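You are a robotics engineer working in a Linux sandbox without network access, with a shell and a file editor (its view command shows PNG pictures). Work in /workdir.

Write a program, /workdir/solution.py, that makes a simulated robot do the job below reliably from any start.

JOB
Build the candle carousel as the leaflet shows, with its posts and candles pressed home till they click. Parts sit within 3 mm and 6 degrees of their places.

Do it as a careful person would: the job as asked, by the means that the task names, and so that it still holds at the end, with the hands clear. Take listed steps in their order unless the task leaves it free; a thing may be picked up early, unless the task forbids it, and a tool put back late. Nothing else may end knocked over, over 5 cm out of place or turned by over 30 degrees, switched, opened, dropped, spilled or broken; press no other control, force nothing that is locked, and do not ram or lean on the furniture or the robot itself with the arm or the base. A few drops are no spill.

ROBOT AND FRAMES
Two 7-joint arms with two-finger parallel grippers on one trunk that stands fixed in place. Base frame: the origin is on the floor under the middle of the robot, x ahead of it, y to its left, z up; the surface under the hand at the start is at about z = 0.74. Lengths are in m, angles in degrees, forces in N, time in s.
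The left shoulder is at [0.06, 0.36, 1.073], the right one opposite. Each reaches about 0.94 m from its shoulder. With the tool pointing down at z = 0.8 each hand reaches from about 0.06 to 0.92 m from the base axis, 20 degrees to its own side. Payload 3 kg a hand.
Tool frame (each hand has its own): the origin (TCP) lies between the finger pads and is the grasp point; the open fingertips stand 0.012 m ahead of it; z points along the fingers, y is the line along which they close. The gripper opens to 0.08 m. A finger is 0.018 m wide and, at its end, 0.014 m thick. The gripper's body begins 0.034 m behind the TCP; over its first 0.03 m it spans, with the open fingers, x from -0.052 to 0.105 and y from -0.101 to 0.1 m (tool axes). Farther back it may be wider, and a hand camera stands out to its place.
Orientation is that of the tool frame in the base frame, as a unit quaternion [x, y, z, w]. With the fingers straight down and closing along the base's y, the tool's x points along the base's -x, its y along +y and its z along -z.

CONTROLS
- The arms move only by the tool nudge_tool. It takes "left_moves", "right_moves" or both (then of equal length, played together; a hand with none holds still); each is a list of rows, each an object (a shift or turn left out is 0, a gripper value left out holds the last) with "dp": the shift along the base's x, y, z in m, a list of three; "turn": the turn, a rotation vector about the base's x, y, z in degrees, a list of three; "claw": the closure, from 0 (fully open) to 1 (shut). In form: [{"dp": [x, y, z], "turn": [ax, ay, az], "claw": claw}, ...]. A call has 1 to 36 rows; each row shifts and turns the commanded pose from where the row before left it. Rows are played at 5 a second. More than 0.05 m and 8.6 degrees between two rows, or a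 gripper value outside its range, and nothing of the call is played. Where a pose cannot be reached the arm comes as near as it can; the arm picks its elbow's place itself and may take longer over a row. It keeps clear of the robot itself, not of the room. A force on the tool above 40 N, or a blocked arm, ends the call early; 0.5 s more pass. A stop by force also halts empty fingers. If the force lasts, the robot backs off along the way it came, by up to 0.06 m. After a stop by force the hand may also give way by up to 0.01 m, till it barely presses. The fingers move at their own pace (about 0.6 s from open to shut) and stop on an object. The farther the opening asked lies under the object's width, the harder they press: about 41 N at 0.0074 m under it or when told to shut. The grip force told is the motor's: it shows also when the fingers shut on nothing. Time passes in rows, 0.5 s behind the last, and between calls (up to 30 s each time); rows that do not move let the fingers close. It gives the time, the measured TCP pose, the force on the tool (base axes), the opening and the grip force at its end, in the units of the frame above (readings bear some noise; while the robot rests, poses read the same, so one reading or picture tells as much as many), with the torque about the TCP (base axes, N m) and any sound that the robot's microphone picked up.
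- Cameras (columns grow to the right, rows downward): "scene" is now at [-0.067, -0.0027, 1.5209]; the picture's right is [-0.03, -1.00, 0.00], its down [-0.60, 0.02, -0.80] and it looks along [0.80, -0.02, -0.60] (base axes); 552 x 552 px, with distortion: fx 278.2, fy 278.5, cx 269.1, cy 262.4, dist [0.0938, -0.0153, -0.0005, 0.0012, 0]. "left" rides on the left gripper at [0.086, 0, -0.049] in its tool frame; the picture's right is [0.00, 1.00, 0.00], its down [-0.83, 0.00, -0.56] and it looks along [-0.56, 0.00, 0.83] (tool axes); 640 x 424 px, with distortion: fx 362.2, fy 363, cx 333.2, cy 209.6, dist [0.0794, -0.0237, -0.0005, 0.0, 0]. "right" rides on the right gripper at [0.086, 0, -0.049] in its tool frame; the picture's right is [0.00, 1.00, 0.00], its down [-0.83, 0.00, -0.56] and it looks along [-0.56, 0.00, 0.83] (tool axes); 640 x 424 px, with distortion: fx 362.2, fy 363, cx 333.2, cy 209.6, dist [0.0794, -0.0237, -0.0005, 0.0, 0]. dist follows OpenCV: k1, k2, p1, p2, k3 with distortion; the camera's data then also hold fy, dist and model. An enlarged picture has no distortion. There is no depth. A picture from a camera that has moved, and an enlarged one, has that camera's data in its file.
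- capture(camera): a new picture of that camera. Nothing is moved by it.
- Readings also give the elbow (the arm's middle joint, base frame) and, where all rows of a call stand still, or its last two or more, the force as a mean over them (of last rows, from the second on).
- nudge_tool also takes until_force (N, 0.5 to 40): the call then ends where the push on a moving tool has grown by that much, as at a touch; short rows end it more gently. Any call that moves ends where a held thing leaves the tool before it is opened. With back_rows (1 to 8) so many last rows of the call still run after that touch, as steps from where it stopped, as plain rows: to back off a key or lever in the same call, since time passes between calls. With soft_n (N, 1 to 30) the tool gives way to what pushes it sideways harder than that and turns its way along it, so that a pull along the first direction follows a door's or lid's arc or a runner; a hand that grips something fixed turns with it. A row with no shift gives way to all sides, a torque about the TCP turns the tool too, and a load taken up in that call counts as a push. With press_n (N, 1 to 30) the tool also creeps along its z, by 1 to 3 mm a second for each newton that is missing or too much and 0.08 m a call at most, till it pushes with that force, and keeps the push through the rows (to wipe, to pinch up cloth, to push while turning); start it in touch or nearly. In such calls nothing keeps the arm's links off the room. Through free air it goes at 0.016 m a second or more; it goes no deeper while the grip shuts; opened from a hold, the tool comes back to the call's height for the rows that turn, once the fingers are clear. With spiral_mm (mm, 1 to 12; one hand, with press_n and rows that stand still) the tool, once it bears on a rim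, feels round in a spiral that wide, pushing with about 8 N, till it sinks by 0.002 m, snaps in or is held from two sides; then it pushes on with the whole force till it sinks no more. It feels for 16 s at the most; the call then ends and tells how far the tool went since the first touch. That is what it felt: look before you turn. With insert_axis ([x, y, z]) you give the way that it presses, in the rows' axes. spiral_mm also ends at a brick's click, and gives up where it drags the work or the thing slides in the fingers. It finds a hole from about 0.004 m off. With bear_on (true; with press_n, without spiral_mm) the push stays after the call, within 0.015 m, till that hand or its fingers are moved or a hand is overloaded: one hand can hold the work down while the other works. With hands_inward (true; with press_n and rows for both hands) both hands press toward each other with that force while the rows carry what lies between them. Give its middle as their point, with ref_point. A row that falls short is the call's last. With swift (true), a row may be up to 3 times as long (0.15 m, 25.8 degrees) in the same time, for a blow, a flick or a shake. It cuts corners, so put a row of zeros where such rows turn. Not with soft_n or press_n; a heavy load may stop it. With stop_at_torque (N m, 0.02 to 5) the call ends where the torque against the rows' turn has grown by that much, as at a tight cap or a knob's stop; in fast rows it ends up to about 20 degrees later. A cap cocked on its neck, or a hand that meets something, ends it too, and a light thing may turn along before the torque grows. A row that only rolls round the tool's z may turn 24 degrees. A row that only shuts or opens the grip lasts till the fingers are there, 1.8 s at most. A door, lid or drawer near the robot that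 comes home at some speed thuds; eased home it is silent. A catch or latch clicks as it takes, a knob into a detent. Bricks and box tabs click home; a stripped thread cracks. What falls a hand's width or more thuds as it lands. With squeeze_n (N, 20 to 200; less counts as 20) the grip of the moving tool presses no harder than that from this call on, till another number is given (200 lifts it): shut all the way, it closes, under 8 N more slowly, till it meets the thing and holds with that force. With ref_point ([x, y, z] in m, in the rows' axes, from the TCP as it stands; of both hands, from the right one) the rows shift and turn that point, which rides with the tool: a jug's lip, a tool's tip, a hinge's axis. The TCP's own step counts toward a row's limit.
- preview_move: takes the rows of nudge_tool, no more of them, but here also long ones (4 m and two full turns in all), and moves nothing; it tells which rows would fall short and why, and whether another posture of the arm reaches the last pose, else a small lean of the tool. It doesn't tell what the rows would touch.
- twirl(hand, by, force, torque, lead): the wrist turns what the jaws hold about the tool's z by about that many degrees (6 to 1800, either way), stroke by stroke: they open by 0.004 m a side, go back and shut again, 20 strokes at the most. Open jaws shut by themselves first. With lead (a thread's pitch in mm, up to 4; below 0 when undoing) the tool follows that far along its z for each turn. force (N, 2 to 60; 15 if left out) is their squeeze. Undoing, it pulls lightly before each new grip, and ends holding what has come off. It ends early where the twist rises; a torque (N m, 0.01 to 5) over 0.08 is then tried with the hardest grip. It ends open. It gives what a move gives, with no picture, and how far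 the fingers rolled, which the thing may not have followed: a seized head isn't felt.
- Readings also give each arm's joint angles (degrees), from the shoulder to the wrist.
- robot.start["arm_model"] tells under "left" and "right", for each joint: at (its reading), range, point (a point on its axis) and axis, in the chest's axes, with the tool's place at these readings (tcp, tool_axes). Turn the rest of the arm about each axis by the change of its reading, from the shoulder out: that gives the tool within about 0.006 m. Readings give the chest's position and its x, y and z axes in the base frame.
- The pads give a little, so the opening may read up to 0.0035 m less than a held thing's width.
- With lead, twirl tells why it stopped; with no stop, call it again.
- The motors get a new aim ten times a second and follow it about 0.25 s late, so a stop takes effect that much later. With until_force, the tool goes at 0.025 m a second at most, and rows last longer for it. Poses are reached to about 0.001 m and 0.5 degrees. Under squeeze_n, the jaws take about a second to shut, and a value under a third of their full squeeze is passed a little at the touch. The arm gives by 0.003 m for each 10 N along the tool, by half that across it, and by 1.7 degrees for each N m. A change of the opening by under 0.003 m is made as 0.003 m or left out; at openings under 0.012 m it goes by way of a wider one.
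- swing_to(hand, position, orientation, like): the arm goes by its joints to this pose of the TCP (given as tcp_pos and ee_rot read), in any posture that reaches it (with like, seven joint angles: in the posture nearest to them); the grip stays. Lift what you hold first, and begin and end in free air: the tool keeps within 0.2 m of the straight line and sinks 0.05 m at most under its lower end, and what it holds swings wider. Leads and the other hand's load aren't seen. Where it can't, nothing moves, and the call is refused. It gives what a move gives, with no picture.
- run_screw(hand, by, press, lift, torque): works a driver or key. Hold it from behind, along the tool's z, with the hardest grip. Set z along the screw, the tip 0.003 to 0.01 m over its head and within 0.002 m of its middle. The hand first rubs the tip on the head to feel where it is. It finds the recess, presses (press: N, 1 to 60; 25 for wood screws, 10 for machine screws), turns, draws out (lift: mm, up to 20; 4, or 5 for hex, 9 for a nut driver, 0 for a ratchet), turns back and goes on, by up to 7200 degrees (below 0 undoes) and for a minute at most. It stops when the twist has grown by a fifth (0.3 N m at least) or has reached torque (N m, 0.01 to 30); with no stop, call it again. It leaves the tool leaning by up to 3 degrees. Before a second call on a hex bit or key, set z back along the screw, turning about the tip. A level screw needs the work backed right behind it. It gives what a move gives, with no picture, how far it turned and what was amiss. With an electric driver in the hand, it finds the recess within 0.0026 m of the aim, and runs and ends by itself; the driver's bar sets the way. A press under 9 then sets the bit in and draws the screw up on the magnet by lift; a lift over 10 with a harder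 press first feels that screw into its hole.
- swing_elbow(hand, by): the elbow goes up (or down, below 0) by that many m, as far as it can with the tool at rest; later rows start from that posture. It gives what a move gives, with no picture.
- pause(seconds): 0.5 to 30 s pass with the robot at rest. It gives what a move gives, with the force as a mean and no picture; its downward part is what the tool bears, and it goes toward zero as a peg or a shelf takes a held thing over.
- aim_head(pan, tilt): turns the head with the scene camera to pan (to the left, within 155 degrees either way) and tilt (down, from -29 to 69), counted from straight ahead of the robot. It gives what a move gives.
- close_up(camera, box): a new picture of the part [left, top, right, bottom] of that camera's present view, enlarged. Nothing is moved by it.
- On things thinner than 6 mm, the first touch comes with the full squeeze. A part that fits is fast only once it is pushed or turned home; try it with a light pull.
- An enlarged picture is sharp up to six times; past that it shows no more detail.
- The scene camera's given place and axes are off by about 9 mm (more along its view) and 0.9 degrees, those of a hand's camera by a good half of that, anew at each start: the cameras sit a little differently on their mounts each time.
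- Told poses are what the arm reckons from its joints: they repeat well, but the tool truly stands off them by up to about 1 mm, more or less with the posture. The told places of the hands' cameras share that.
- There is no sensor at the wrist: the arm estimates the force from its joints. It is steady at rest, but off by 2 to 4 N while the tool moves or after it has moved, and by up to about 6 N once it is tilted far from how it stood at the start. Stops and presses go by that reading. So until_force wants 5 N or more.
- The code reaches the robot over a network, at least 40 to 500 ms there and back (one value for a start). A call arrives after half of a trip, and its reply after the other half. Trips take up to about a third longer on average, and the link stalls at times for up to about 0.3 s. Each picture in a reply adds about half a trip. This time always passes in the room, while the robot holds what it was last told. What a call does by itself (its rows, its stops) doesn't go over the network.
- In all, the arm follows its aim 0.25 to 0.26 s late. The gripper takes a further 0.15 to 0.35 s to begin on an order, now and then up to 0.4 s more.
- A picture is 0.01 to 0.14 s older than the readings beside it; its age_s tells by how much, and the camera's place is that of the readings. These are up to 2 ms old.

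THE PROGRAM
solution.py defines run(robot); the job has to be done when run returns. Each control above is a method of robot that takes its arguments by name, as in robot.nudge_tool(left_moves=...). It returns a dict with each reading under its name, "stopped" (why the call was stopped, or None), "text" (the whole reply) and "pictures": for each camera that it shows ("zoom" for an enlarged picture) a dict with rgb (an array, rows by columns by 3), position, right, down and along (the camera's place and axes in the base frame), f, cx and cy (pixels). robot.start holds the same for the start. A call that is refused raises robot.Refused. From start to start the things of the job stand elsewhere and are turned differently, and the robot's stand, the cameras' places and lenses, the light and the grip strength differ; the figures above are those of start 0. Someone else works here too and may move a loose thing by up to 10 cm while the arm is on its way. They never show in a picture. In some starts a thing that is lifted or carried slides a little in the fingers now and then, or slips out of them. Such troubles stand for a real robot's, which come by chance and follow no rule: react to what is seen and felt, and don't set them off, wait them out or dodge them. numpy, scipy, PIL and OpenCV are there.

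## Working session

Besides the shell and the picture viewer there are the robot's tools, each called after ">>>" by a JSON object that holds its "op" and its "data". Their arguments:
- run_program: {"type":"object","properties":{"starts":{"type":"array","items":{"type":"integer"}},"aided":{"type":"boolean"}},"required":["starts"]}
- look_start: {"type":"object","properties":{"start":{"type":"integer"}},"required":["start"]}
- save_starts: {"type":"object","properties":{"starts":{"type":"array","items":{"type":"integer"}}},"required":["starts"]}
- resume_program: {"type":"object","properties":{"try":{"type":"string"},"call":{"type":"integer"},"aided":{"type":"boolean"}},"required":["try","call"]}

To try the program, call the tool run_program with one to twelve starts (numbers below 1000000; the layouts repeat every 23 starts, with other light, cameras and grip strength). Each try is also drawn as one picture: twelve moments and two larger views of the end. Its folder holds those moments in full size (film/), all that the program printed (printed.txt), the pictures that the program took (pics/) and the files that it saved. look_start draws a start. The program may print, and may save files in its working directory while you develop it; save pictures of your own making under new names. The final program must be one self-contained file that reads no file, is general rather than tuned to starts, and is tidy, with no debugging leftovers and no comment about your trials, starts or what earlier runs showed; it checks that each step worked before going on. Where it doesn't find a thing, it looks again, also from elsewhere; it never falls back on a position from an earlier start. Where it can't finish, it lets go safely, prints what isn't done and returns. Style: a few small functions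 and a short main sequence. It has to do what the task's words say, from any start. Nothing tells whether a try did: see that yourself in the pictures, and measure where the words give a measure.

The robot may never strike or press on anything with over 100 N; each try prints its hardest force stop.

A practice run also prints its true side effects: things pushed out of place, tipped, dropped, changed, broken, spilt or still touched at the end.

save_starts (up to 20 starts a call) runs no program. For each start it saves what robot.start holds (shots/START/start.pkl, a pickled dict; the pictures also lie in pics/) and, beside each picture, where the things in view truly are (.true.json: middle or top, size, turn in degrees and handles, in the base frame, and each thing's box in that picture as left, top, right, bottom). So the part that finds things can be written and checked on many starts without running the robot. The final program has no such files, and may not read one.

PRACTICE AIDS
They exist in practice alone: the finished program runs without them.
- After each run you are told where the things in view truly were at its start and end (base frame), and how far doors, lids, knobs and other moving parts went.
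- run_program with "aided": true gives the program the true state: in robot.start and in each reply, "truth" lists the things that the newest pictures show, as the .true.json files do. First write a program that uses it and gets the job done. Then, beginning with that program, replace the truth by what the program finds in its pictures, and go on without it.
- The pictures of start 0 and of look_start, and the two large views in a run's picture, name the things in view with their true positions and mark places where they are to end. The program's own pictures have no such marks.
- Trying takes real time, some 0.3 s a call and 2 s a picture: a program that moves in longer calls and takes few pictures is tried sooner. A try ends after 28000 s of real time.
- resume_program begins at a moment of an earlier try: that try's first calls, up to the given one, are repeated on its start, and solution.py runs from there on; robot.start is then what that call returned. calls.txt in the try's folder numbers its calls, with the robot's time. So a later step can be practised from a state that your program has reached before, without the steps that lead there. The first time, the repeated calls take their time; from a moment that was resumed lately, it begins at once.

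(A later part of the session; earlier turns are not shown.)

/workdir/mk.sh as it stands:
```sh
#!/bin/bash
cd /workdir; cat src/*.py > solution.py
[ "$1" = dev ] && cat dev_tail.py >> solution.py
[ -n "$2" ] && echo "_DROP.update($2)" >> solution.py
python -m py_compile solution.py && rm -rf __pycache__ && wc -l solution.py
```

>>> {"op": "run_program", "data": {"starts": [139,138,140,141,143,144,145,147,149], "aided": true}}

```text
start 139: the program ran to its end; ended at 1107 s after 544 calls; force stops 0; side effects: none; picture: runs/039_start139/film.png
truly, at the start (base frame, m): carousel base middle [0.77, 0.015, 0.758], turned -90.0 degrees; carousel turntable middle [0.733, 0.202, 0.761], turned -7.0 degrees; wooden snowman middle [0.705, 0.286, 0.773], turned -149.0 degrees; wooden fir middle [0.811, 0.331, 0.773], turned -89.0 degrees; wooden fir middle [0.825, 0.388, 0.773], turned 71.0 degrees; top cross middle [0.721, 0.384, 0.758], turned 93.0 degrees; brass spindle middle [0.628, 0.192, 0.821], turned -90.0 degrees; vane wheel middle [0.783, -0.233, 0.769], turned -61.0 degrees; turned post middle [0.865, 0.38, 0.804], turned -90.0 degrees; turned post middle [0.865, 0.32, 0.804], turned -90.0 degrees; turned post middle [0.865, 0.26, 0.804], turned -90.0 degrees; turned post middle [0.865, 0.2, 0.804], turned -90.0 degrees; slim candle middle [0.615, -0.17, 0.781], turned -90.0 degrees; slim candle middle [0.615, -0.23, 0.781], turned -90.0 degrees; slim candle middle [0.615, -0.29, 0.781], turned -90.0 degrees; slim candle middle [0.615, -0.35, 0.781], turned -90.0 degrees
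truly, at the end (base frame, m): carousel base middle [0.662, 0.015, 0.758], turned -89.0 degrees; carousel turntable middle [0.662, 0.015, 0.779], turned -75.0 degrees; wooden snowman middle [0.67, 0.045, 0.797], turned -180.0 degrees; wooden fir middle [0.684, -0.007, 0.797], turned -118.0 degrees; wooden fir middle [0.632, 0.007, 0.797], turned -34.0 degrees; top cross middle [0.662, 0.016, 0.877], turned 91.0 degrees; vane wheel middle [0.662, 0.016, 0.931], turned -44.0 degrees; turned post middle [0.616, -0.032, 0.819], turned -162.0 degrees; turned post middle [0.709, -0.031, 0.819], turned -163.0 degrees; turned post middle [0.615, 0.062, 0.819], turned -178.0 degrees; turned post middle [0.708, 0.063, 0.819], turned 178.0 degrees; slim candle middle [0.748, 0.016, 0.798], turned 34.0 degrees; slim candle middle [0.661, 0.101, 0.798], turned -122.0 degrees; slim candle middle [0.663, -0.071, 0.798], turned -102.0 degrees; slim candle middle [0.576, 0.015, 0.798], turned 168.0 degrees
The carousel is built.

start 138: the program ran to its end; ended at 943 s after 532 calls; force stops 0; side effects: none; picture: runs/039_start138/film.png
truly, at the start (base frame, m): carousel base middle [0.657, 0.024, 0.758], turned 178.0 degrees; carousel turntable middle [0.665, 0.208, 0.761], turned -90.0 degrees; wooden snowman middle [0.565, 0.39, 0.773], turned -90.0 degrees; wooden fir middle [0.755, 0.207, 0.773], turned 174.0 degrees; wooden fir middle [0.599, 0.311, 0.773], turned 51.0 degrees; top cross middle [0.69, 0.35, 0.758], turned -90.0 degrees; brass spindle middle [0.578, 0.192, 0.821], turned -90.0 degrees; vane wheel middle [0.763, -0.315, 0.769], turned 12.0 degrees; turned post middle [0.815, 0.38, 0.804], turned -90.0 degrees; turned post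 middle [0.815, 0.32, 0.804], turned -90.0 degrees; turned post middle [0.815, 0.26, 0.804], turned -90.0 degrees; turned post middle [0.815, 0.2, 0.804], turned -90.0 degrees; slim candle middle [0.565, -0.17, 0.781], turned -90.0 degrees; slim candle middle [0.565, -0.23, 0.781], turned -90.0 degrees; slim candle middle [0.565, -0.29, 0.781], turned -90.0 degrees; slim candle middle [0.565, -0.35, 0.781], turned -90.0 degrees
truly, at the end (base frame, m): carousel base middle [0.612, 0.026, 0.758], turned 178.0 degrees; carousel turntable middle [0.612, 0.025, 0.779], turned -48.0 degrees; wooden snowman middle [0.642, 0.016, 0.797], turned -107.0 degrees; wooden fir middle [0.606, 0.055, 0.797], turned 68.0 degrees; wooden fir middle [0.589, 0.005, 0.797], turned -43.0 degrees; top cross middle [0.612, 0.025, 0.877], turned -92.0 degrees; brass spindle middle [0.612, 0.025, 0.851], turned -139.0 degrees; vane wheel middle [0.612, 0.024, 0.931], turned 13.0 degrees; turned post middle [0.564, -0.02, 0.819], turned -152.0 degrees; turned post middle [0.657, -0.023, 0.819], turned -92.0 degrees; turned post middle [0.567, 0.074, 0.819], turned -167.0 degrees; turned post middle [0.66, 0.071, 0.819], turned 163.0 degrees; slim candle middle [0.698, 0.023, 0.798], turned 144.0 degrees; slim candle middle [0.615, 0.111, 0.798], turned -137.0 degrees; slim candle middle [0.609, -0.06, 0.798], turned -124.0 degrees; slim candle middle [0.526, 0.028, 0.798], turned 144.0 degrees
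The carousel is built.

start 140: the program ran to its end; ended at 937 s after 541 calls; force stops 0; side effects: none; picture: runs/039_start140/film.png
truly, at the start (base frame, m): carousel base middle [0.72, -0.035, 0.758], turned -90.0 degrees; carousel turntable middle [0.679, 0.157, 0.761], turned 36.0 degrees; wooden snowman middle [0.599, 0.34, 0.773], turned -114.0 degrees; wooden fir middle [0.578, 0.278, 0.773], turned 1.0 degrees; wooden fir middle [0.585, 0.179, 0.773], turned 90.0 degrees; top cross middle [0.703, 0.325, 0.758], turned 9.0 degrees; brass spindle middle [0.578, 0.142, 0.821], turned -90.0 degrees; vane wheel middle [0.736, -0.283, 0.769], turned -167.0 degrees; turned post middle [0.815, 0.33, 0.804], turned -90.0 degrees; turned post middle [0.815, 0.27, 0.804], turned -90.0 degrees; turned post middle [0.815, 0.21, 0.804], turned -90.0 degrees; turned post middle [0.815, 0.15, 0.804], turned -90.0 degrees; slim candle middle [0.557, -0.219, 0.781], turned -91.0 degrees; slim candle middle [0.555, -0.278, 0.781], turned -91.0 degrees; slim candle middle [0.554, -0.338, 0.781], turned -91.0 degrees; slim candle middle [0.553, -0.398, 0.781], turned -91.0 degrees
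truly, at the end (base frame, m): carousel base middle [0.611, -0.033, 0.758], turned -89.0 degrees; carousel turntable middle [0.611, -0.034, 0.779], turned 76.0 degrees; wooden snowman middle [0.603, -0.004, 0.797], turned -156.0 degrees; wooden fir middle [0.641, -0.041, 0.797], turned 45.0 degrees; wooden fir middle [0.59, -0.056, 0.797], turned -88.0 degrees; top cross middle [0.611, -0.033, 0.877], turned 1.0 degrees; vane wheel middle [0.612, -0.033, 0.931], turned -179.0 degrees; turned post middle [0.658, -0.079, 0.819], turned -104.0 degrees; turned post middle [0.564, -0.081, 0.819], turned -179.0 degrees; turned post middle [0.563, 0.013, 0.819], turned 166.0 degrees; turned post middle [0.657, 0.014, 0.819], turned 164.0 degrees; slim candle middle [0.609, 0.053, 0.798], turned -123.0 degrees; slim candle middle [0.612, -0.119, 0.798], turned -123.0 degrees; slim candle middle [0.697, -0.032, 0.798], turned -33.0 degrees; slim candle middle [0.525, -0.035, 0.798], turned 166.0 degrees
The carousel is built.

start 141: the program ran to its end; ended at 968 s after 511 calls; force stops 0; side effects: none; picture: runs/039_start141/film.png
truly, at the start (base frame, m): carousel base middle [0.659, -0.042, 0.758], turned -90.0 degrees; carousel turntable middle [0.615, 0.158, 0.761], turned -90.0 degrees; wooden snowman middle [0.71, 0.344, 0.773], turned 167.0 degrees; wooden fir middle [0.515, 0.278, 0.773], turned -90.0 degrees; wooden fir middle [0.527, 0.193, 0.773], turned 109.0 degrees; top cross middle [0.615, 0.316, 0.758], turned 79.0 degrees; brass spindle middle [0.528, 0.142, 0.821], turned -90.0 degrees; vane wheel middle [0.705, -0.284, 0.769], turned -170.0 degrees; turned post middle [0.765, 0.33, 0.804], turned -90.0 degrees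; turned post middle [0.765, 0.27, 0.804], turned -90.0 degrees; turned post middle [0.765, 0.21, 0.804], turned -90.0 degrees; turned post middle [0.765, 0.15, 0.804], turned -90.0 degrees; slim candle middle [0.508, -0.212, 0.781], turned -91.0 degrees; slim candle middle [0.506, -0.272, 0.781], turned -91.0 degrees; slim candle middle [0.505, -0.332, 0.781], turned -91.0 degrees; slim candle middle [0.503, -0.392, 0.781], turned -91.0 degrees
truly, at the end (base frame, m): carousel base middle [0.599, -0.037, 0.758], turned -91.0 degrees; carousel turntable middle [0.599, -0.037, 0.779], turned -45.0 degrees; wooden snowman middle [0.591, -0.007, 0.797], turned 136.0 degrees; wooden fir middle [0.629, -0.045, 0.797], turned -76.0 degrees; wooden fir middle [0.577, -0.058, 0.797], turned 110.0 degrees; top cross middle [0.599, -0.037, 0.877], turned -1.0 degrees; vane wheel middle [0.599, -0.037, 0.931], turned -166.0 degrees; turned post middle [0.644, -0.084, 0.819], turned -136.0 degrees; turned post middle [0.551, -0.083, 0.819], turned -165.0 degrees; turned post middle [0.646, 0.009, 0.819], turned -123.0 degrees; turned post middle [0.553, 0.011, 0.819], turned -93.0 degrees; slim candle middle [0.513, -0.035, 0.798], turned -14.0 degrees; slim candle middle [0.6, 0.049, 0.798], turned -125.0 degrees; slim candle middle [0.597, -0.123, 0.798], turned -103.0 degrees; slim candle middle [0.685, -0.038, 0.798], turned -34.0 degrees
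The carousel is built.

start 143: the program ran to its end; ended at 847 s after 512 calls; force stops 0; side effects: none; picture: runs/039_start143/film.png
truly, at the start (base frame, m): carousel base middle [0.67, 0.065, 0.758], turned -90.0 degrees; carousel turntable middle [0.627, 0.252, 0.761], turned -86.0 degrees; wooden snowman middle [0.558, 0.394, 0.773], turned -90.0 degrees; wooden fir middle [0.725, 0.444, 0.773], turned 88.0 degrees; wooden fir middle [0.523, 0.303, 0.773], turned -86.0 degrees; top cross middle [0.642, 0.396, 0.758], turned -86.0 degrees; brass spindle middle [0.541, 0.23, 0.821], turned -86.0 degrees; vane wheel middle [0.673, -0.175, 0.769], turned 78.0 degrees; turned post middle [0.764, 0.434, 0.804], turned -86.0 degrees; turned post middle [0.769, 0.375, 0.804], turned -86.0 degrees; turned post middle [0.773, 0.315, 0.804], turned -86.0 degrees; turned post middle [0.777, 0.255, 0.804], turned -86.0 degrees; slim candle middle [0.501, -0.137, 0.781], turned -85.0 degrees; slim candle middle [0.506, -0.197, 0.781], turned -85.0 degrees; slim candle middle [0.512, -0.256, 0.781], turned -85.0 degrees; slim candle middle [0.518, -0.316, 0.781], turned -85.0 degrees
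truly, at the end (base frame, m): carousel base middle [0.599, 0.064, 0.758], turned -90.0 degrees; carousel turntable middle [0.6, 0.064, 0.779], turned -76.0 degrees; wooden snowman middle [0.608, 0.094, 0.797], turned 167.0 degrees; wooden fir middle [0.57, 0.056, 0.797], turned -18.0 degrees; wooden fir middle [0.621, 0.042, 0.797], turned 169.0 degrees; top cross middle [0.6, 0.065, 0.877], turned -89.0 degrees; vane wheel middle [0.6, 0.065, 0.931], turned 90.0 degrees; turned post middle [0.647, 0.018, 0.819], turned -129.0 degrees; turned post middle [0.553, 0.017, 0.819], turned -99.0 degrees; turned post middle [0.552, 0.111, 0.819], turned -145.0 degrees; turned post middle [0.646, 0.111, 0.819], turned -146.0 degrees; slim candle middle [0.513, 0.063, 0.798], turned 143.0 degrees; slim candle middle [0.685, 0.065, 0.798], turned -160.0 degrees; slim candle middle [0.599, 0.15, 0.798], turned -115.0 degrees; slim candle middle [0.6, -0.022, 0.798], turned -115.0 degrees
The carousel is built.

start 144: the program ran to its end; ended at 828 s after 517 calls; force stops 0; side effects: none; picture: runs/039_start144/film.png
truly, at the start (base frame, m): carousel base middle [0.737, -0.002, 0.758], turned -86.0 degrees; carousel turntable middle [0.724, 0.2, 0.761], turned -86.0 degrees; wooden snowman middle [0.638, 0.357, 0.773], turned -46.0 degrees; wooden fir middle [0.615, 0.313, 0.773], turned -86.0 degrees; wooden fir middle [0.803, 0.195, 0.773], turned 84.0 degrees; top cross middle [0.75, 0.362, 0.758], turned -133.0 degrees; brass spindle middle [0.638, 0.178, 0.821], turned -86.0 degrees; vane wheel middle [0.73, -0.267, 0.769], turned -87.0 degrees; turned post middle [0.861, 0.383, 0.804], turned -86.0 degrees; turned post middle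 [0.865, 0.323, 0.804], turned -86.0 degrees; turned post middle [0.87, 0.263, 0.804], turned -86.0 degrees; turned post middle [0.874, 0.203, 0.804], turned -86.0 degrees; slim candle middle [0.591, -0.185, 0.781], turned -89.0 degrees; slim candle middle [0.592, -0.245, 0.781], turned -89.0 degrees; slim candle middle [0.592, -0.305, 0.781], turned -89.0 degrees; slim candle middle [0.593, -0.365, 0.781], turned -89.0 degrees
truly, at the end (base frame, m): carousel base middle [0.662, -0.001, 0.758], turned -86.0 degrees; carousel turntable middle [0.662, -0.001, 0.779], turned -42.0 degrees; wooden snowman middle [0.641, -0.024, 0.797], turned -148.0 degrees; wooden fir middle [0.692, -0.008, 0.797], turned 23.0 degrees; wooden fir middle [0.653, 0.028, 0.797], turned -18.0 degrees; top cross middle [0.662, -0.001, 0.877], turned -176.0 degrees; brass spindle middle [0.662, -0.002, 0.851], turned -68.0 degrees; vane wheel middle [0.661, -0.002, 0.931], turned -101.0 degrees; turned post middle [0.711, -0.045, 0.819], turned -128.0 degrees; turned post middle [0.618, -0.051, 0.819], turned 172.0 degrees; turned post middle [0.612, 0.043, 0.819], turned 172.0 degrees; turned post middle [0.705, 0.048, 0.819], turned -173.0 degrees; slim candle middle [0.748, 0.004, 0.798], turned 36.0 degrees; slim candle middle [0.656, 0.085, 0.798], turned -99.0 degrees; slim candle middle [0.667, -0.087, 0.798], turned -117.0 degrees; slim candle middle [0.576, -0.006, 0.798], turned 171.0 degrees
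The carousel is built.

start 145: the program ran to its end; ended at 885 s after 540 calls; force stops 0; side effects: none; picture: runs/039_start145/film.png
truly, at the start (base frame, m): carousel base middle [0.709, 0.001, 0.758], turned -80.0 degrees; carousel turntable middle [0.663, 0.232, 0.761], turned -169.0 degrees; wooden snowman middle [0.567, 0.395, 0.773], turned -144.0 degrees; wooden fir middle [0.536, 0.337, 0.773], turned -90.0 degrees; wooden fir middle [0.536, 0.275, 0.773], turned -90.0 degrees; top cross middle [0.661, 0.359, 0.758], turned -90.0 degrees; brass spindle middle [0.549, 0.201, 0.821], turned -90.0 degrees; vane wheel middle [0.639, -0.306, 0.769], turned -98.0 degrees; turned post middle [0.786, 0.39, 0.804], turned -90.0 degrees; turned post middle [0.786, 0.33, 0.804], turned -90.0 degrees; turned post middle [0.786, 0.27, 0.804], turned -90.0 degrees; turned post middle [0.787, 0.21, 0.804], turned -90.0 degrees; slim candle middle [0.503, -0.195, 0.781], turned -90.0 degrees; slim candle middle [0.503, -0.255, 0.781], turned -90.0 degrees; slim candle middle [0.503, -0.315, 0.781], turned -90.0 degrees; slim candle middle [0.502, -0.375, 0.781], turned -90.0 degrees
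truly, at the end (base frame, m): carousel base middle [0.603, -0.008, 0.758], turned -86.0 degrees; carousel turntable middle [0.602, -0.008, 0.779], turned 123.0 degrees; wooden snowman middle [0.629, 0.008, 0.797], turned 69.0 degrees; wooden fir middle [0.604, -0.039, 0.797], turned 152.0 degrees; wooden fir middle [0.575, 0.006, 0.797], turned -40.0 degrees; top cross middle [0.603, -0.008, 0.877], turned -176.0 degrees; brass spindle middle [0.603, -0.008, 0.851], turned -101.0 degrees; vane wheel middle [0.604, -0.008, 0.931], turned -71.0 degrees; turned post middle [0.653, -0.051, 0.819], turned -85.0 degrees; turned post middle [0.559, -0.058, 0.819], turned -160.0 degrees; turned post middle [0.553, 0.035, 0.819], turned -100.0 degrees; turned post middle [0.646, 0.042, 0.819], turned -174.0 degrees; slim candle middle [0.688, -0.002, 0.798], turned -132.0 degrees; slim candle middle [0.596, 0.078, 0.798], turned -118.0 degrees; slim candle middle [0.609, -0.094, 0.798], turned -100.0 degrees; slim candle middle [0.517, -0.014, 0.798], turned 152.0 degrees
Setback: the cross is not where it was.
The carousel is built.

start 147: the program ran to its end; ended at 869 s after 523 calls; force stops 0; side effects: none; picture: runs/039_start147/film.png
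truly, at the start (base frame, m): carousel base middle [0.703, 0.112, 0.758], turned -94.0 degrees; carousel turntable middle [0.665, 0.308, 0.761], turned -90.0 degrees; wooden snowman middle [0.565, 0.49, 0.773], turned -90.0 degrees; wooden fir middle [0.565, 0.428, 0.773], turned -90.0 degrees; wooden fir middle [0.586, 0.361, 0.773], turned 147.0 degrees; top cross middle [0.713, 0.443, 0.758], turned 17.0 degrees; brass spindle middle [0.578, 0.292, 0.821], turned -90.0 degrees; vane wheel middle [0.751, -0.196, 0.77], turned -157.0 degrees; turned post middle [0.815, 0.48, 0.804], turned -90.0 degrees; turned post middle [0.815, 0.42, 0.804], turned -90.0 degrees; turned post middle [0.815, 0.36, 0.804], turned -90.0 degrees; turned post middle [0.815, 0.3, 0.804], turned -90.0 degrees; slim candle middle [0.565, -0.07, 0.781], turned -90.0 degrees; slim candle middle [0.565, -0.13, 0.781], turned -90.0 degrees; slim candle middle [0.565, -0.19, 0.781], turned -90.0 degrees; slim candle middle [0.565, -0.25, 0.781], turned -90.0 degrees
truly, at the end (base frame, m): carousel base middle [0.609, 0.113, 0.758], turned -93.0 degrees; carousel turntable middle [0.609, 0.113, 0.779], turned -48.0 degrees; wooden snowman middle [0.603, 0.143, 0.797], turned -167.0 degrees; wooden fir middle [0.587, 0.092, 0.797], turned -123.0 degrees; wooden fir middle [0.639, 0.104, 0.797], turned 84.0 degrees; top cross middle [0.61, 0.113, 0.877], turned -3.0 degrees; vane wheel middle [0.609, 0.113, 0.931], turned -153.0 degrees; turned post middle [0.653, 0.064, 0.819], turned 148.0 degrees; turned post middle [0.565, 0.162, 0.819], turned -47.0 degrees; turned post middle [0.56, 0.069, 0.819], turned -140.0 degrees; turned post middle [0.659, 0.157, 0.819], turned 160.0 degrees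; slim candle middle [0.695, 0.108, 0.798], turned -151.0 degrees; slim candle middle [0.614, 0.199, 0.798], turned -81.0 degrees; slim candle middle [0.604, 0.027, 0.798], turned -138.0 degrees; slim candle middle [0.523, 0.118, 0.798], turned 142.0 degrees
The carousel is built.

start 149: the program ran to its end; ended at 921 s after 546 calls; force stops 0; side effects: none; picture: runs/039_start149/film.png
truly, at the start (base frame, m): carousel base middle [0.723, 0.034, 0.758], turned -89.0 degrees; carousel turntable middle [0.733, 0.211, 0.761], turned 172.0 degrees; wooden snowman middle [0.651, 0.377, 0.773], turned 172.0 degrees; wooden fir middle [0.82, 0.185, 0.773], turned 94.0 degrees; wooden fir middle [0.67, 0.304, 0.773], turned 126.0 degrees; top cross middle [0.767, 0.37, 0.758], turned -93.0 degrees; brass spindle middle [0.628, 0.192, 0.821], turned -90.0 degrees; vane wheel middle [0.752, -0.2, 0.769], turned -1.0 degrees; turned post middle [0.865, 0.38, 0.804], turned -90.0 degrees; turned post middle [0.865, 0.32, 0.804], turned -90.0 degrees; turned post middle [0.865, 0.26, 0.804], turned -90.0 degrees; turned post middle [0.865, 0.2, 0.804], turned -90.0 degrees; slim candle middle [0.603, -0.148, 0.781], turned -89.0 degrees; slim candle middle [0.604, -0.208, 0.781], turned -89.0 degrees; slim candle middle [0.605, -0.268, 0.781], turned -89.0 degrees; slim candle middle [0.606, -0.328, 0.781], turned -89.0 degrees
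truly, at the end (base frame, m): carousel base middle [0.659, 0.028, 0.758], turned -89.0 degrees; carousel turntable middle [0.659, 0.028, 0.779], turned 104.0 degrees; wooden snowman middle [0.638, 0.051, 0.797], turned 170.0 degrees; wooden fir middle [0.65, -0.001, 0.797], turned 169.0 degrees; wooden fir middle [0.689, 0.036, 0.797], turned -114.0 degrees; top cross middle [0.659, 0.028, 0.877], turned -89.0 degrees; vane wheel middle [0.66, 0.028, 0.931], turned 46.0 degrees; turned post middle [0.611, 0.074, 0.819], turned -132.0 degrees; turned post middle [0.613, -0.019, 0.819], turned -176.0 degrees; turned post middle [0.706, -0.018, 0.819], turned -162.0 degrees; turned post middle [0.705, 0.076, 0.819], turned 178.0 degrees; slim candle middle [0.745, 0.03, 0.798], turned 150.0 degrees; slim candle middle [0.657, 0.114, 0.798], turned -101.0 degrees; slim candle middle [0.66, -0.058, 0.798], turned -121.0 degrees; slim candle middle [0.573, 0.027, 0.798], turned 169.0 degrees
The carousel is built.
```

```bash
cd /workdir; ./mk.sh; cmp solution.py solution_clean_v6.py && echo same; grep -n -i "truth\|open(\|debug\|trial\|pickle" solution.py; awk 'length>120' solution.py | wc -l
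```

```text
1430 solution.py
same
0
```

>>> {"op": "run_program", "data": {"starts": [12,13,14,15,16,17,18,19,20,21,22], "aided": false}}

```text
start 12: the program ran to its end; ended at 1702 s after 836 calls; force stops 0; side effects: none; picture: runs/040_start12/film.png
truly, at the start (base frame, m): carousel base middle [0.748, 0.017, 0.758], turned 89.0 degrees; carousel turntable middle [0.778, 0.209, 0.761], turned -3.0 degrees; wooden snowman middle [0.615, 0.39, 0.773], turned -90.0 degrees; wooden fir middle [0.635, 0.306, 0.773], turned 103.0 degrees; wooden fir middle [0.68, 0.242, 0.773], turned 114.0 degrees; top cross middle [0.753, 0.35, 0.758], turned 111.0 degrees; brass spindle middle [0.628, 0.192, 0.821], turned -90.0 degrees; vane wheel middle [0.811, -0.217, 0.769], turned -85.0 degrees; turned post middle [0.865, 0.38, 0.804], turned -90.0 degrees; turned post middle [0.865, 0.32, 0.804], turned -90.0 degrees; turned post middle [0.865, 0.26, 0.804], turned -90.0 degrees; turned post middle [0.865, 0.2, 0.804], turned -90.0 degrees; slim candle middle [0.615, -0.17, 0.781], turned -90.0 degrees; slim candle middle [0.615, -0.23, 0.781], turned -90.0 degrees; slim candle middle [0.615, -0.29, 0.781], turned -90.0 degrees; slim candle middle [0.615, -0.35, 0.781], turned -90.0 degrees
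truly, at the end (base frame, m): carousel base middle [0.657, 0.004, 0.758], turned 90.0 degrees; carousel turntable middle [0.657, 0.004, 0.779], turned -76.0 degrees; wooden snowman middle [0.665, 0.034, 0.797], turned 180.0 degrees; wooden fir middle [0.627, -0.004, 0.797], turned 175.0 degrees; wooden fir middle [0.679, -0.018, 0.797], turned 172.0 degrees; top cross middle [0.657, 0.003, 0.877], turned 90.0 degrees; brass spindle middle [0.657, 0.004, 0.851], turned -106.0 degrees; vane wheel middle [0.656, 0.004, 0.931], turned -30.0 degrees; turned post middle [0.61, -0.042, 0.819], turned -149.0 degrees; turned post middle [0.703, -0.043, 0.819], turned -104.0 degrees; turned post middle [0.61, 0.051, 0.819], turned -179.0 degrees; turned post middle [0.704, 0.051, 0.819], turned 178.0 degrees; slim candle middle [0.743, 0.004, 0.798], turned 33.0 degrees; slim candle middle [0.657, 0.09, 0.798], turned -123.0 degrees; slim candle middle [0.657, -0.082, 0.798], turned -101.0 degrees; slim candle middle [0.571, 0.004, 0.798], turned 168.0 degrees
Setback: the turntable is not where it was.
Setback: the left hand was stopped on its way.
Setback: the fingers met something on their way to the post.
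Setback: the fingers met something on their way to the post.
The carousel is built.

start 13: the program ran to its end; ended at 870 s after 550 calls; force stops 1, the hardest at 40 N; side effects: none; picture: runs/040_start13/film.png
truly, at the start (base frame, m): carousel base middle [0.749, -0.037, 0.758], turned -98.0 degrees; carousel turntable middle [0.665, 0.158, 0.761], turned -90.0 degrees; wooden snowman middle [0.602, 0.282, 0.773], turned -122.0 degrees; wooden fir middle [0.755, 0.192, 0.773], turned -123.0 degrees; wooden fir middle [0.576, 0.085, 0.767], turned -165.0 degrees; top cross middle [0.709, 0.329, 0.758], turned 162.0 degrees; brass spindle middle [0.578, 0.142, 0.821], turned -90.0 degrees; vane wheel middle [0.713, -0.362, 0.769], turned 176.0 degrees; turned post middle [0.815, 0.33, 0.804], turned -90.0 degrees; turned post middle [0.815, 0.27, 0.804], turned -90.0 degrees; turned post middle [0.815, 0.21, 0.804], turned -90.0 degrees; turned post middle [0.815, 0.15, 0.804], turned -90.0 degrees; slim candle middle [0.558, -0.22, 0.781], turned -93.0 degrees; slim candle middle [0.556, -0.28, 0.781], turned -93.0 degrees; slim candle middle [0.553, -0.34, 0.781], turned -93.0 degrees; slim candle middle [0.55, -0.4, 0.781], turned -93.0 degrees
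truly, at the end (base frame, m): carousel base middle [0.61, -0.039, 0.758], turned -98.0 degrees; carousel turntable middle [0.61, -0.039, 0.779], turned -38.0 degrees; wooden snowman middle [0.64, -0.043, 0.797], turned -130.0 degrees; wooden fir middle [0.599, -0.01, 0.797], turned 153.0 degrees; wooden fir middle [0.591, -0.063, 0.797], turned 111.0 degrees; top cross middle [0.61, -0.039, 0.877], turned 172.0 degrees; vane wheel middle [0.61, -0.039, 0.931], turned -127.0 degrees; turned post middle [0.65, -0.092, 0.819], turned -98.0 degrees; turned post middle [0.557, -0.079, 0.819], turned 172.0 degrees; turned post middle [0.57, 0.014, 0.819], turned -158.0 degrees; turned post middle [0.662, 0.001, 0.819], turned -131.0 degrees; slim candle middle [0.621, 0.046, 0.798], turned -146.0 degrees; slim candle middle [0.598, -0.124, 0.798], turned -131.0 degrees; slim candle middle [0.695, -0.051, 0.798], turned -42.0 degrees; slim candle middle [0.524, -0.027, 0.798], turned 155.0 degrees
The carousel is built.

start 14: the program ran to its end; ended at 873 s after 547 calls; force stops 0; side effects: none; picture: runs/040_start14/film.png
truly, at the start (base frame, m): carousel base middle [0.682, -0.04, 0.758], turned -86.0 degrees; carousel turntable middle [0.624, 0.176, 0.761], turned -83.0 degrees; wooden snowman middle [0.709, 0.175, 0.773], turned -37.0 degrees; wooden fir middle [0.521, 0.292, 0.773], turned -95.0 degrees; wooden fir middle [0.522, 0.199, 0.773], turned -161.0 degrees; top cross middle [0.623, 0.325, 0.758], turned 76.0 degrees; brass spindle middle [0.522, 0.155, 0.821], turned -95.0 degrees; vane wheel middle [0.645, -0.373, 0.769], turned -88.0 degrees; turned post middle [0.774, 0.322, 0.804], turned -95.0 degrees; turned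 post middle [0.769, 0.262, 0.804], turned -95.0 degrees; turned post middle [0.764, 0.203, 0.804], turned -95.0 degrees; turned post middle [0.759, 0.143, 0.804], turned -95.0 degrees; slim candle middle [0.506, -0.223, 0.781], turned -91.0 degrees; slim candle middle [0.504, -0.283, 0.781], turned -91.0 degrees; slim candle middle [0.503, -0.343, 0.781], turned -91.0 degrees; slim candle middle [0.501, -0.403, 0.781], turned -91.0 degrees
truly, at the end (base frame, m): carousel base middle [0.598, -0.041, 0.758], turned -86.0 degrees; carousel turntable middle [0.599, -0.041, 0.779], turned -131.0 degrees; wooden snowman middle [0.575, -0.021, 0.797], turned 102.0 degrees; wooden fir middle [0.593, -0.071, 0.797], turned -166.0 degrees; wooden fir middle [0.628, -0.031, 0.797], turned -7.0 degrees; top cross middle [0.599, -0.041, 0.877], turned 4.0 degrees; vane wheel middle [0.598, -0.042, 0.931], turned -86.0 degrees; turned post middle [0.648, -0.085, 0.819], turned -120.0 degrees; turned post middle [0.555, -0.091, 0.819], turned -150.0 degrees; turned post middle [0.549, 0.002, 0.819], turned -105.0 degrees; turned post middle [0.642, 0.008, 0.819], turned -90.0 degrees; slim candle middle [0.513, -0.047, 0.798], turned 2.0 degrees; slim candle middle [0.593, 0.045, 0.798], turned -120.0 degrees; slim candle middle [0.604, -0.127, 0.798], turned -100.0 degrees; slim candle middle [0.684, -0.035, 0.798], turned -30.0 degrees
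Setback: the turntable is not where it was.
The carousel is built.

start 15: the program ran to its end; ended at 1591 s after 859 calls; force stops 0; side effects: none; picture: runs/040_start15/film.png
truly, at the start (base frame, m): carousel base middle [0.687, 0.032, 0.758], turned 0.0 degrees; carousel turntable middle [0.679, 0.22, 0.761], turned -84.0 degrees; wooden snowman middle [0.564, 0.289, 0.773], turned -119.0 degrees; wooden fir middle [0.544, 0.371, 0.773], turned -52.0 degrees; wooden fir middle [0.518, 0.096, 0.75], turned -14.0 degrees; top cross middle [0.67, 0.362, 0.758], turned 97.0 degrees; brass spindle middle [0.531, 0.192, 0.821], turned -89.0 degrees; vane wheel middle [0.647, -0.267, 0.769], turned 78.0 degrees; turned post middle [0.766, 0.383, 0.804], turned -89.0 degrees; turned post middle [0.767, 0.323, 0.804], turned -89.0 degrees; turned post middle [0.768, 0.263, 0.804], turned -89.0 degrees; turned post middle [0.768, 0.203, 0.804], turned -89.0 degrees; slim candle middle [0.499, -0.172, 0.781], turned -85.0 degrees; slim candle middle [0.503, -0.232, 0.781], turned -85.0 degrees; slim candle middle [0.508, -0.291, 0.781], turned -85.0 degrees; slim candle middle [0.513, -0.351, 0.781], turned -85.0 degrees
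truly, at the end (base frame, m): carousel base middle [0.601, 0.029, 0.758], turned 2.0 degrees; carousel turntable middle [0.601, 0.029, 0.779], turned -148.0 degrees; wooden snowman middle [0.564, 0.289, 0.773], turned -119.0 degrees; wooden fir middle [0.632, 0.031, 0.797], turned -20.0 degrees; wooden fir middle [0.51, 0.1, 0.75], turned -37.0 degrees; top cross middle [0.67, 0.362, 0.758], turned 97.0 degrees; brass spindle middle [0.531, 0.192, 0.821], turned -89.0 degrees; vane wheel middle [0.647, -0.267, 0.769], turned 78.0 degrees; turned post middle [0.766, 0.383, 0.804], turned -89.0 degrees; turned post middle [0.767, 0.323, 0.804], turned -89.0 degrees; turned post middle [0.768, 0.263, 0.804], turned -89.0 degrees; turned post middle [0.768, 0.203, 0.804], turned -89.0 degrees; slim candle middle [0.499, -0.172, 0.781], turned -85.0 degrees; slim candle middle [0.503, -0.232, 0.781], turned -85.0 degrees; slim candle middle [0.508, -0.291, 0.781], turned -85.0 degrees; slim candle middle [0.513, -0.351, 0.781], turned -85.0 degrees
Setback: the fingers met something on their way to the fir.
Setback: the fingers met something on their way to the fir.
Setback: the fingers met something on their way to the fir.
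Setback: the fingers met something on their way to the fir.
Setback: the fingers met something on their way to the fir.
Setback: the fingers met something on their way to the fir.
Setback: the fingers met something on their way to the fir.
Setback: the fingers met something on their way to the fir.
Setback: the fingers met something on their way to the fir.
Setback: the fingers met something on their way to the fir.
Setback: the fingers met something on their way to the fir.
Setback: the fingers met something on their way to the fir.
Setback: the fingers met something on their way to the fir.
Not in place: 1 x fir, 1 x snowman, 4 x post, 1 x cross, 1 x spindle, 4 x candle, 1 x vane wheel.

start 16: the program ran to its end; ended at 999 s after 554 calls; force stops 0; side effects: none; picture: runs/040_start16/film.png
truly, at the start (base frame, m): carousel base middle [0.699, -0.107, 0.758], turned -89.0 degrees; carousel turntable middle [0.676, 0.095, 0.761], turned -23.0 degrees; wooden snowman middle [0.523, 0.232, 0.773], turned -2.0 degrees; wooden fir middle [0.57, 0.06, 0.773], turned 118.0 degrees; wooden fir middle [0.522, 0.146, 0.773], turned 17.0 degrees; top cross middle [0.633, 0.288, 0.758], turned -141.0 degrees; brass spindle middle [0.528, 0.092, 0.821], turned -90.0 degrees; vane wheel middle [0.686, -0.389, 0.769], turned -92.0 degrees; turned post middle [0.765, 0.28, 0.804], turned -90.0 degrees; turned post middle [0.765, 0.22, 0.804], turned -90.0 degrees; turned post middle [0.765, 0.16, 0.804], turned -90.0 degrees; turned post middle [0.765, 0.1, 0.804], turned -90.0 degrees; slim candle middle [0.515, -0.277, 0.781], turned -92.0 degrees; slim candle middle [0.512, -0.337, 0.781], turned -92.0 degrees; slim candle middle [0.51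, -0.397, 0.781], turned -92.0 degrees; slim candle middle [0.508, -0.457, 0.781], turned -92.0 degrees
truly, at the end (base frame, m): carousel base middle [0.6, -0.106, 0.758], turned -88.0 degrees; carousel turntable middle [0.6, -0.106, 0.779], turned -90.0 degrees; wooden snowman middle [0.616, -0.08, 0.797], turned -104.0 degrees; wooden fir middle [0.57, -0.106, 0.797], turned 105.0 degrees; wooden fir middle [0.616, -0.133, 0.797], turned 90.0 degrees; top cross middle [0.6, -0.106, 0.877], turned 92.0 degrees; vane wheel middle [0.6, -0.104, 0.931], turned -43.0 degrees; turned post middle [0.648, -0.151, 0.819], turned -88.0 degrees; turned post middle [0.555, -0.154, 0.819], turned -151.0 degrees; turned post middle [0.645, -0.058, 0.819], turned -150.0 degrees; turned post middle [0.552, -0.061, 0.819], turned 169.0 degrees; slim candle middle [0.514, -0.109, 0.798], turned -32.0 degrees; slim candle middle [0.597, -0.02, 0.798], turned -122.0 degrees; slim candle middle [0.603, -0.192, 0.798], turned -91.0 degrees
The carousel is built.

start 17: the program ran to its end; ended at 1807 s after 1008 calls; force stops 0; side effects: none; picture: runs/040_start17/film.png
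truly, at the start (base frame, m): carousel base middle [0.714, 0.009, 0.758], turned -87.0 degrees; carousel turntable middle [0.732, 0.191, 0.761], turned -76.0 degrees; wooden snowman middle [0.586, 0.382, 0.773], turned -180.0 degrees; wooden fir middle [0.627, 0.184, 0.773], turned -81.0 degrees; wooden fir middle [0.577, 0.235, 0.773], turned -22.0 degrees; top cross middle [0.71, 0.362, 0.758], turned -40.0 degrees; brass spindle middle [0.578, 0.192, 0.821], turned -90.0 degrees; vane wheel middle [0.731, -0.299, 0.769], turned -88.0 degrees; turned post middle [0.815, 0.38, 0.804], turned -90.0 degrees; turned post middle [0.815, 0.32, 0.804], turned -90.0 degrees; turned post middle [0.815, 0.26, 0.804], turned -90.0 degrees; turned post middle [0.815, 0.2, 0.804], turned -90.0 degrees; slim candle middle [0.553, -0.199, 0.781], turned -88.0 degrees; slim candle middle [0.555, -0.259, 0.781], turned -88.0 degrees; slim candle middle [0.556, -0.319, 0.781], turned -88.0 degrees; slim candle middle [0.558, -0.379, 0.781], turned -88.0 degrees
truly, at the end (base frame, m): carousel base middle [0.61, 0.009, 0.758], turned -88.0 degrees; carousel turntable middle [0.611, 0.01, 0.78], turned -146.0 degrees; wooden snowman middle [0.548, 0.031, 0.774], turned 68.0 degrees; wooden fir middle [0.644, 0.013, 0.797], turned -166.0 degrees; wooden fir middle [0.648, -0.011, 0.781], turned -43.0 degrees; top cross middle [0.611, 0.009, 0.877], turned -88.0 degrees; brass spindle middle [0.596, 0.085, 0.768], turned -146.0 degrees; vane wheel middle [0.731, -0.299, 0.769], turned -88.0 degrees; turned post middle [0.561, 0.054, 0.819], turned -24.0 degrees; turned post middle [0.565, -0.039, 0.819], turned -162.0 degrees; turned post middle [0.659, -0.035, 0.819], turned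 -102.0 degrees; turned post middle [0.655, 0.058, 0.819], turned 166.0 degrees; slim candle middle [0.553, -0.199, 0.781], turned -88.0 degrees; slim candle middle [0.555, -0.259, 0.781], turned -88.0 degrees; slim candle middle [0.556, -0.319, 0.781], turned -88.0 degrees; slim candle middle [0.558, -0.379, 0.781], turned -88.0 degrees
Setback: the left hand was stopped on its way.
Setback: no hand can bring a fir to its seat.
Setback: no hand can bring a fir to its seat.
Setback: no hand can bring a fir to its seat.
Setback: no hand can bring a fir to its seat.
Setback: no hand can bring a fir to its seat.
Setback: no hand can bring a fir to its seat.
Setback: no hand can bring a fir to its seat.
Setback: no hand can bring a fir to its seat.
Setback: no hand can bring a fir to its seat.
Setback: no hand can bring a fir to its seat.
Setback: no hand can bring a fir to its seat.
Setback: no hand can bring a fir to its seat.
Not in place: 1 x fir, 1 x snowman, 1 x spindle, 4 x candle, 1 x vane wheel.

start 18: the program ran to its end; ended at 984 s after 546 calls; force stops 0; side effects: none; picture: runs/040_start18/film.png
truly, at the start (base frame, m): carousel base middle [0.688, -0.026, 0.758], turned -91.0 degrees; carousel turntable middle [0.676, 0.155, 0.761], turned -90.0 degrees; wooden snowman middle [0.752, 0.178, 0.773], turned -97.0 degrees; wooden fir middle [0.576, 0.275, 0.773], turned -90.0 degrees; wooden fir middle [0.576, 0.213, 0.773], turned -90.0 degrees; top cross middle [0.689, 0.331, 0.758], turned 54.0 degrees; brass spindle middle [0.588, 0.139, 0.821], turned -90.0 degrees; vane wheel middle [0.683, -0.328, 0.769], turned -96.0 degrees; turned post middle [0.826, 0.327, 0.804], turned -90.0 degrees; turned post middle [0.826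, 0.267, 0.804], turned -90.0 degrees; turned post middle [0.826, 0.207, 0.804], turned -90.0 degrees; turned post middle [0.826, 0.147, 0.804], turned -90.0 degrees; slim candle middle [0.555, -0.204, 0.781], turned -93.0 degrees; slim candle middle [0.552, -0.264, 0.781], turned -93.0 degrees; slim candle middle [0.55, -0.324, 0.781], turned -93.0 degrees; slim candle middle [0.547, -0.384, 0.781], turned -93.0 degrees
truly, at the end (base frame, m): carousel base middle [0.61, -0.026, 0.758], turned -90.0 degrees; carousel turntable middle [0.61, -0.026, 0.779], turned -44.0 degrees; wooden snowman middle [0.589, -0.048, 0.797], turned 112.0 degrees; wooden fir middle [0.64, -0.034, 0.797], turned -58.0 degrees; wooden fir middle [0.601, 0.004, 0.797], turned -75.0 degrees; top cross middle [0.61, -0.026, 0.877], turned 0.0 degrees; vane wheel middle [0.61, -0.027, 0.931], turned -105.0 degrees; turned post middle [0.657, -0.072, 0.819], turned -106.0 degrees; turned post middle [0.563, -0.072, 0.819], turned -179.0 degrees; turned post middle [0.563, 0.021, 0.819], turned -180.0 degrees; turned post middle [0.657, 0.021, 0.819], turned 164.0 degrees; slim candle middle [0.61, 0.06, 0.798], turned -124.0 degrees; slim candle middle [0.61, -0.112, 0.798], turned -123.0 degrees; slim candle middle [0.696, -0.025, 0.798], turned -33.0 degrees; slim candle middle [0.524, -0.026, 0.798], turned 146.0 degrees
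The carousel is built.

start 19: the program ran to its end; ended at 936 s after 566 calls; force stops 0; side effects: none; picture: runs/040_start19/film.png
truly, at the start (base frame, m): carousel base middle [0.658, 0.111, 0.758], turned -88.0 degrees; carousel turntable middle [0.675, 0.283, 0.761], turned 180.0 degrees; wooden snowman middle [0.515, 0.49, 0.773], turned -90.0 degrees; wooden fir middle [0.515, 0.428, 0.773], turned -90.0 degrees; wooden fir middle [0.571, 0.359, 0.773], turned 91.0 degrees; top cross middle [0.62, 0.47, 0.758], turned 120.0 degrees; brass spindle middle [0.528, 0.292, 0.821], turned -90.0 degrees; vane wheel middle [0.672, -0.2, 0.769], turned 135.0 degrees; turned post middle [0.765, 0.48, 0.804], turned -90.0 degrees; turned post middle [0.765, 0.42, 0.804], turned -90.0 degrees; turned post middle [0.765, 0.36, 0.804], turned -90.0 degrees; turned post middle [0.765, 0.3, 0.804], turned -90.0 degrees; slim candle middle [0.515, -0.07, 0.781], turned -90.0 degrees; slim candle middle [0.515, -0.13, 0.781], turned -90.0 degrees; slim candle middle [0.515, -0.19, 0.781], turned -90.0 degrees; slim candle middle [0.515, -0.25, 0.781], turned -90.0 degrees
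truly, at the end (base frame, m): carousel base middle [0.606, 0.127, 0.758], turned -88.0 degrees; carousel turntable middle [0.606, 0.127, 0.779], turned 109.0 degrees; wooden snowman middle [0.6, 0.096, 0.797], turned 168.0 degrees; wooden fir middle [0.635, 0.137, 0.797], turned -41.0 degrees; wooden fir middle [0.582, 0.147, 0.797], turned 18.0 degrees; top cross middle [0.606, 0.127, 0.877], turned 92.0 degrees; brass spindle middle [0.606, 0.127, 0.851], turned -132.0 degrees; vane wheel middle [0.606, 0.127, 0.931], turned 77.0 degrees; turned post middle [0.561, 0.078, 0.819], turned -148.0 degrees; turned post middle [0.654, 0.082, 0.819], turned -103.0 degrees; turned post middle [0.557, 0.172, 0.819], turned -89.0 degrees; turned post middle [0.65, 0.175, 0.819], turned -102.0 degrees; slim candle middle [0.691, 0.13, 0.798], turned -133.0 degrees; slim candle middle [0.52, 0.123, 0.798], turned 137.0 degrees; slim candle middle [0.602, 0.213, 0.798], turned -76.0 degrees; slim candle middle [0.609, 0.041, 0.798], turned -133.0 degrees
Setback: the base is not where it was.
The carousel is built.

start 20: the program ran to its end; ended at 831 s after 534 calls; force stops 0; side effects: none; picture: runs/040_start20/film.png
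truly, at the start (base frame, m): carousel base middle [0.646, 0.014, 0.758], turned -87.0 degrees; carousel turntable middle [0.615, 0.208, 0.761], turned -90.0 degrees; wooden snowman middle [0.515, 0.39, 0.773], turned -90.0 degrees; wooden fir middle [0.71, 0.193, 0.773], turned -164.0 degrees; wooden fir middle [0.524, 0.324, 0.773], turned 178.0 degrees; top cross middle [0.64, 0.35, 0.758], turned -90.0 degrees; brass spindle middle [0.528, 0.192, 0.821], turned -90.0 degrees; vane wheel middle [0.66, -0.237, 0.769], turned 14.0 degrees; turned post middle [0.765, 0.38, 0.804], turned -90.0 degrees; turned post middle [0.765, 0.32, 0.804], turned -90.0 degrees; turned post middle [0.765, 0.26, 0.804], turned -90.0 degrees; turned post middle [0.765, 0.2, 0.804], turned -90.0 degrees; slim candle middle [0.495, -0.189, 0.781], turned -87.0 degrees; slim candle middle [0.498, -0.248, 0.781], turned -87.0 degrees; slim candle middle [0.501, -0.308, 0.781], turned -87.0 degrees; slim candle middle [0.504, -0.368, 0.781], turned -87.0 degrees
truly, at the end (base frame, m): carousel base middle [0.6, 0.015, 0.758], turned -87.0 degrees; carousel turntable middle [0.6, 0.015, 0.779], turned -46.0 degrees; wooden snowman middle [0.593, 0.044, 0.797], turned -166.0 degrees; wooden fir middle [0.578, -0.007, 0.797], turned 9.0 degrees; wooden fir middle [0.63, 0.006, 0.797], turned -167.0 degrees; top cross middle [0.6, 0.014, 0.877], turned -177.0 degrees; vane wheel middle [0.6, 0.015, 0.931], turned 48.0 degrees; turned post middle [0.556, -0.034, 0.819], turned -132.0 degrees; turned post middle [0.649, -0.03, 0.819], turned -162.0 degrees; turned post middle [0.551, 0.059, 0.819], turned -89.0 degrees; turned post middle [0.644, 0.063, 0.819], turned -88.0 degrees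; slim candle middle [0.686, 0.019, 0.798], turned -161.0 degrees; slim candle middle [0.596, 0.101, 0.798], turned -116.0 degrees; slim candle middle [0.604, -0.071, 0.798], turned -99.0 degrees; slim candle middle [0.514, 0.011, 0.798], turned 155.0 degrees
The carousel is built.

start 21: the program ran to its end; ended at 924 s after 537 calls; force stops 0; side effects: none; picture: runs/040_start21/film.png
truly, at the start (base frame, m): carousel base middle [0.715, 0.024, 0.758], turned -3.0 degrees; carousel turntable middle [0.715, 0.208, 0.761], turned -90.0 degrees; wooden snowman middle [0.797, 0.214, 0.773], turned 116.0 degrees; wooden fir middle [0.615, 0.387, 0.773], turned 102.0 degrees; wooden fir middle [0.626, 0.231, 0.773], turned -2.0 degrees; top cross middle [0.761, 0.353, 0.758], turned 52.0 degrees; brass spindle middle [0.628, 0.192, 0.821], turned -90.0 degrees; vane wheel middle [0.762, -0.294, 0.769], turned -103.0 degrees; turned post middle [0.865, 0.38, 0.804], turned -90.0 degrees; turned post middle [0.865, 0.32, 0.804], turned -90.0 degrees; turned post middle [0.865, 0.26, 0.804], turned -90.0 degrees; turned post middle [0.865, 0.2, 0.804], turned -90.0 degrees; slim candle middle [0.609, -0.163, 0.781], turned -89.0 degrees; slim candle middle [0.611, -0.223, 0.781], turned -89.0 degrees; slim candle middle [0.612, -0.283, 0.781], turned -89.0 degrees; slim candle middle [0.614, -0.343, 0.781], turned -89.0 degrees
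truly, at the end (base frame, m): carousel base middle [0.66, 0.023, 0.758], turned -2.0 degrees; carousel turntable middle [0.661, 0.023, 0.779], turned 176.0 degrees; wooden snowman middle [0.663, 0.054, 0.797], turned -8.0 degrees; wooden fir middle [0.686, 0.006, 0.797], turned 113.0 degrees; wooden fir middle [0.633, 0.01, 0.797], turned 145.0 degrees; top cross middle [0.661, 0.023, 0.877], turned -2.0 degrees; brass spindle middle [0.661, 0.023, 0.851], turned -77.0 degrees; vane wheel middle [0.661, 0.023, 0.931], turned -18.0 degrees; turned post middle [0.611, -0.021, 0.819], turned -166.0 degrees; turned post middle [0.705, -0.025, 0.819], turned -167.0 degrees; turned post middle [0.615, 0.072, 0.819], turned 178.0 degrees; turned post middle [0.709, 0.068, 0.819], turned 176.0 degrees; slim candle middle [0.746, 0.02, 0.798], turned 166.0 degrees; slim candle middle [0.664, 0.109, 0.798], turned -104.0 degrees; slim candle middle [0.657, -0.063, 0.798], turned -103.0 degrees; slim candle middle [0.574, 0.027, 0.798], turned 165.0 degrees
Setback: the turntable is not where it was.
The carousel is built.

start 22: the program ran to its end; ended at 986 s after 610 calls; force stops 0; side effects: none; picture: runs/040_start22/film.png
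truly, at the start (base frame, m): carousel base middle [0.732, -0.025, 0.758], turned -176.0 degrees; carousel turntable middle [0.615, 0.158, 0.761], turned -90.0 degrees; wooden snowman middle [0.595, 0.232, 0.773], turned 16.0 degrees; wooden fir middle [0.522, 0.04, 0.75], turned -171.0 degrees; wooden fir middle [0.714, 0.211, 0.773], turned 125.0 degrees; top cross middle [0.627, 0.343, 0.758], turned 139.0 degrees; brass spindle middle [0.528, 0.142, 0.821], turned -90.0 degrees; vane wheel middle [0.691, -0.308, 0.769], turned -2.0 degrees; turned post middle [0.765, 0.33, 0.804], turned -90.0 degrees; turned post middle [0.765, 0.27, 0.804], turned -90.0 degrees; turned post middle [0.765, 0.21, 0.804], turned -90.0 degrees; turned post middle [0.765, 0.15, 0.804], turned -90.0 degrees; slim candle middle [0.505, -0.232, 0.781], turned -90.0 degrees; slim candle middle [0.505, -0.292, 0.781], turned -90.0 degrees; slim candle middle [0.505, -0.352, 0.781], turned -90.0 degrees; slim candle middle [0.505, -0.412, 0.781], turned -90.0 degrees
truly, at the end (base frame, m): carousel base middle [0.597, -0.025, 0.758], turned -177.0 degrees; carousel turntable middle [0.597, -0.025, 0.779], turned -86.0 degrees; wooden snowman middle [0.567, -0.027, 0.797], turned 17.0 degrees; wooden fir middle [0.611, 0.002, 0.797], turned 53.0 degrees; wooden fir middle [0.615, -0.051, 0.797], turned -126.0 degrees; top cross middle [0.597, -0.025, 0.877], turned 93.0 degrees; vane wheel middle [0.597, -0.026, 0.931], turned 18.0 degrees; turned post middle [0.646, -0.069, 0.819], turned -102.0 degrees; turned post middle [0.553, -0.074, 0.819], turned -102.0 degrees; turned post middle [0.548, 0.019, 0.819], turned -135.0 degrees; turned post middle [0.641, 0.024, 0.819],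 turned -148.0 degrees; slim candle middle [0.511, -0.03, 0.798], turned -10.0 degrees; slim candle middle [0.592, 0.061, 0.798], turned -87.0 degrees; slim candle middle [0.602, -0.111, 0.798], turned -99.0 degrees
Setback: the fir is not where it was.
The carousel is built.
```

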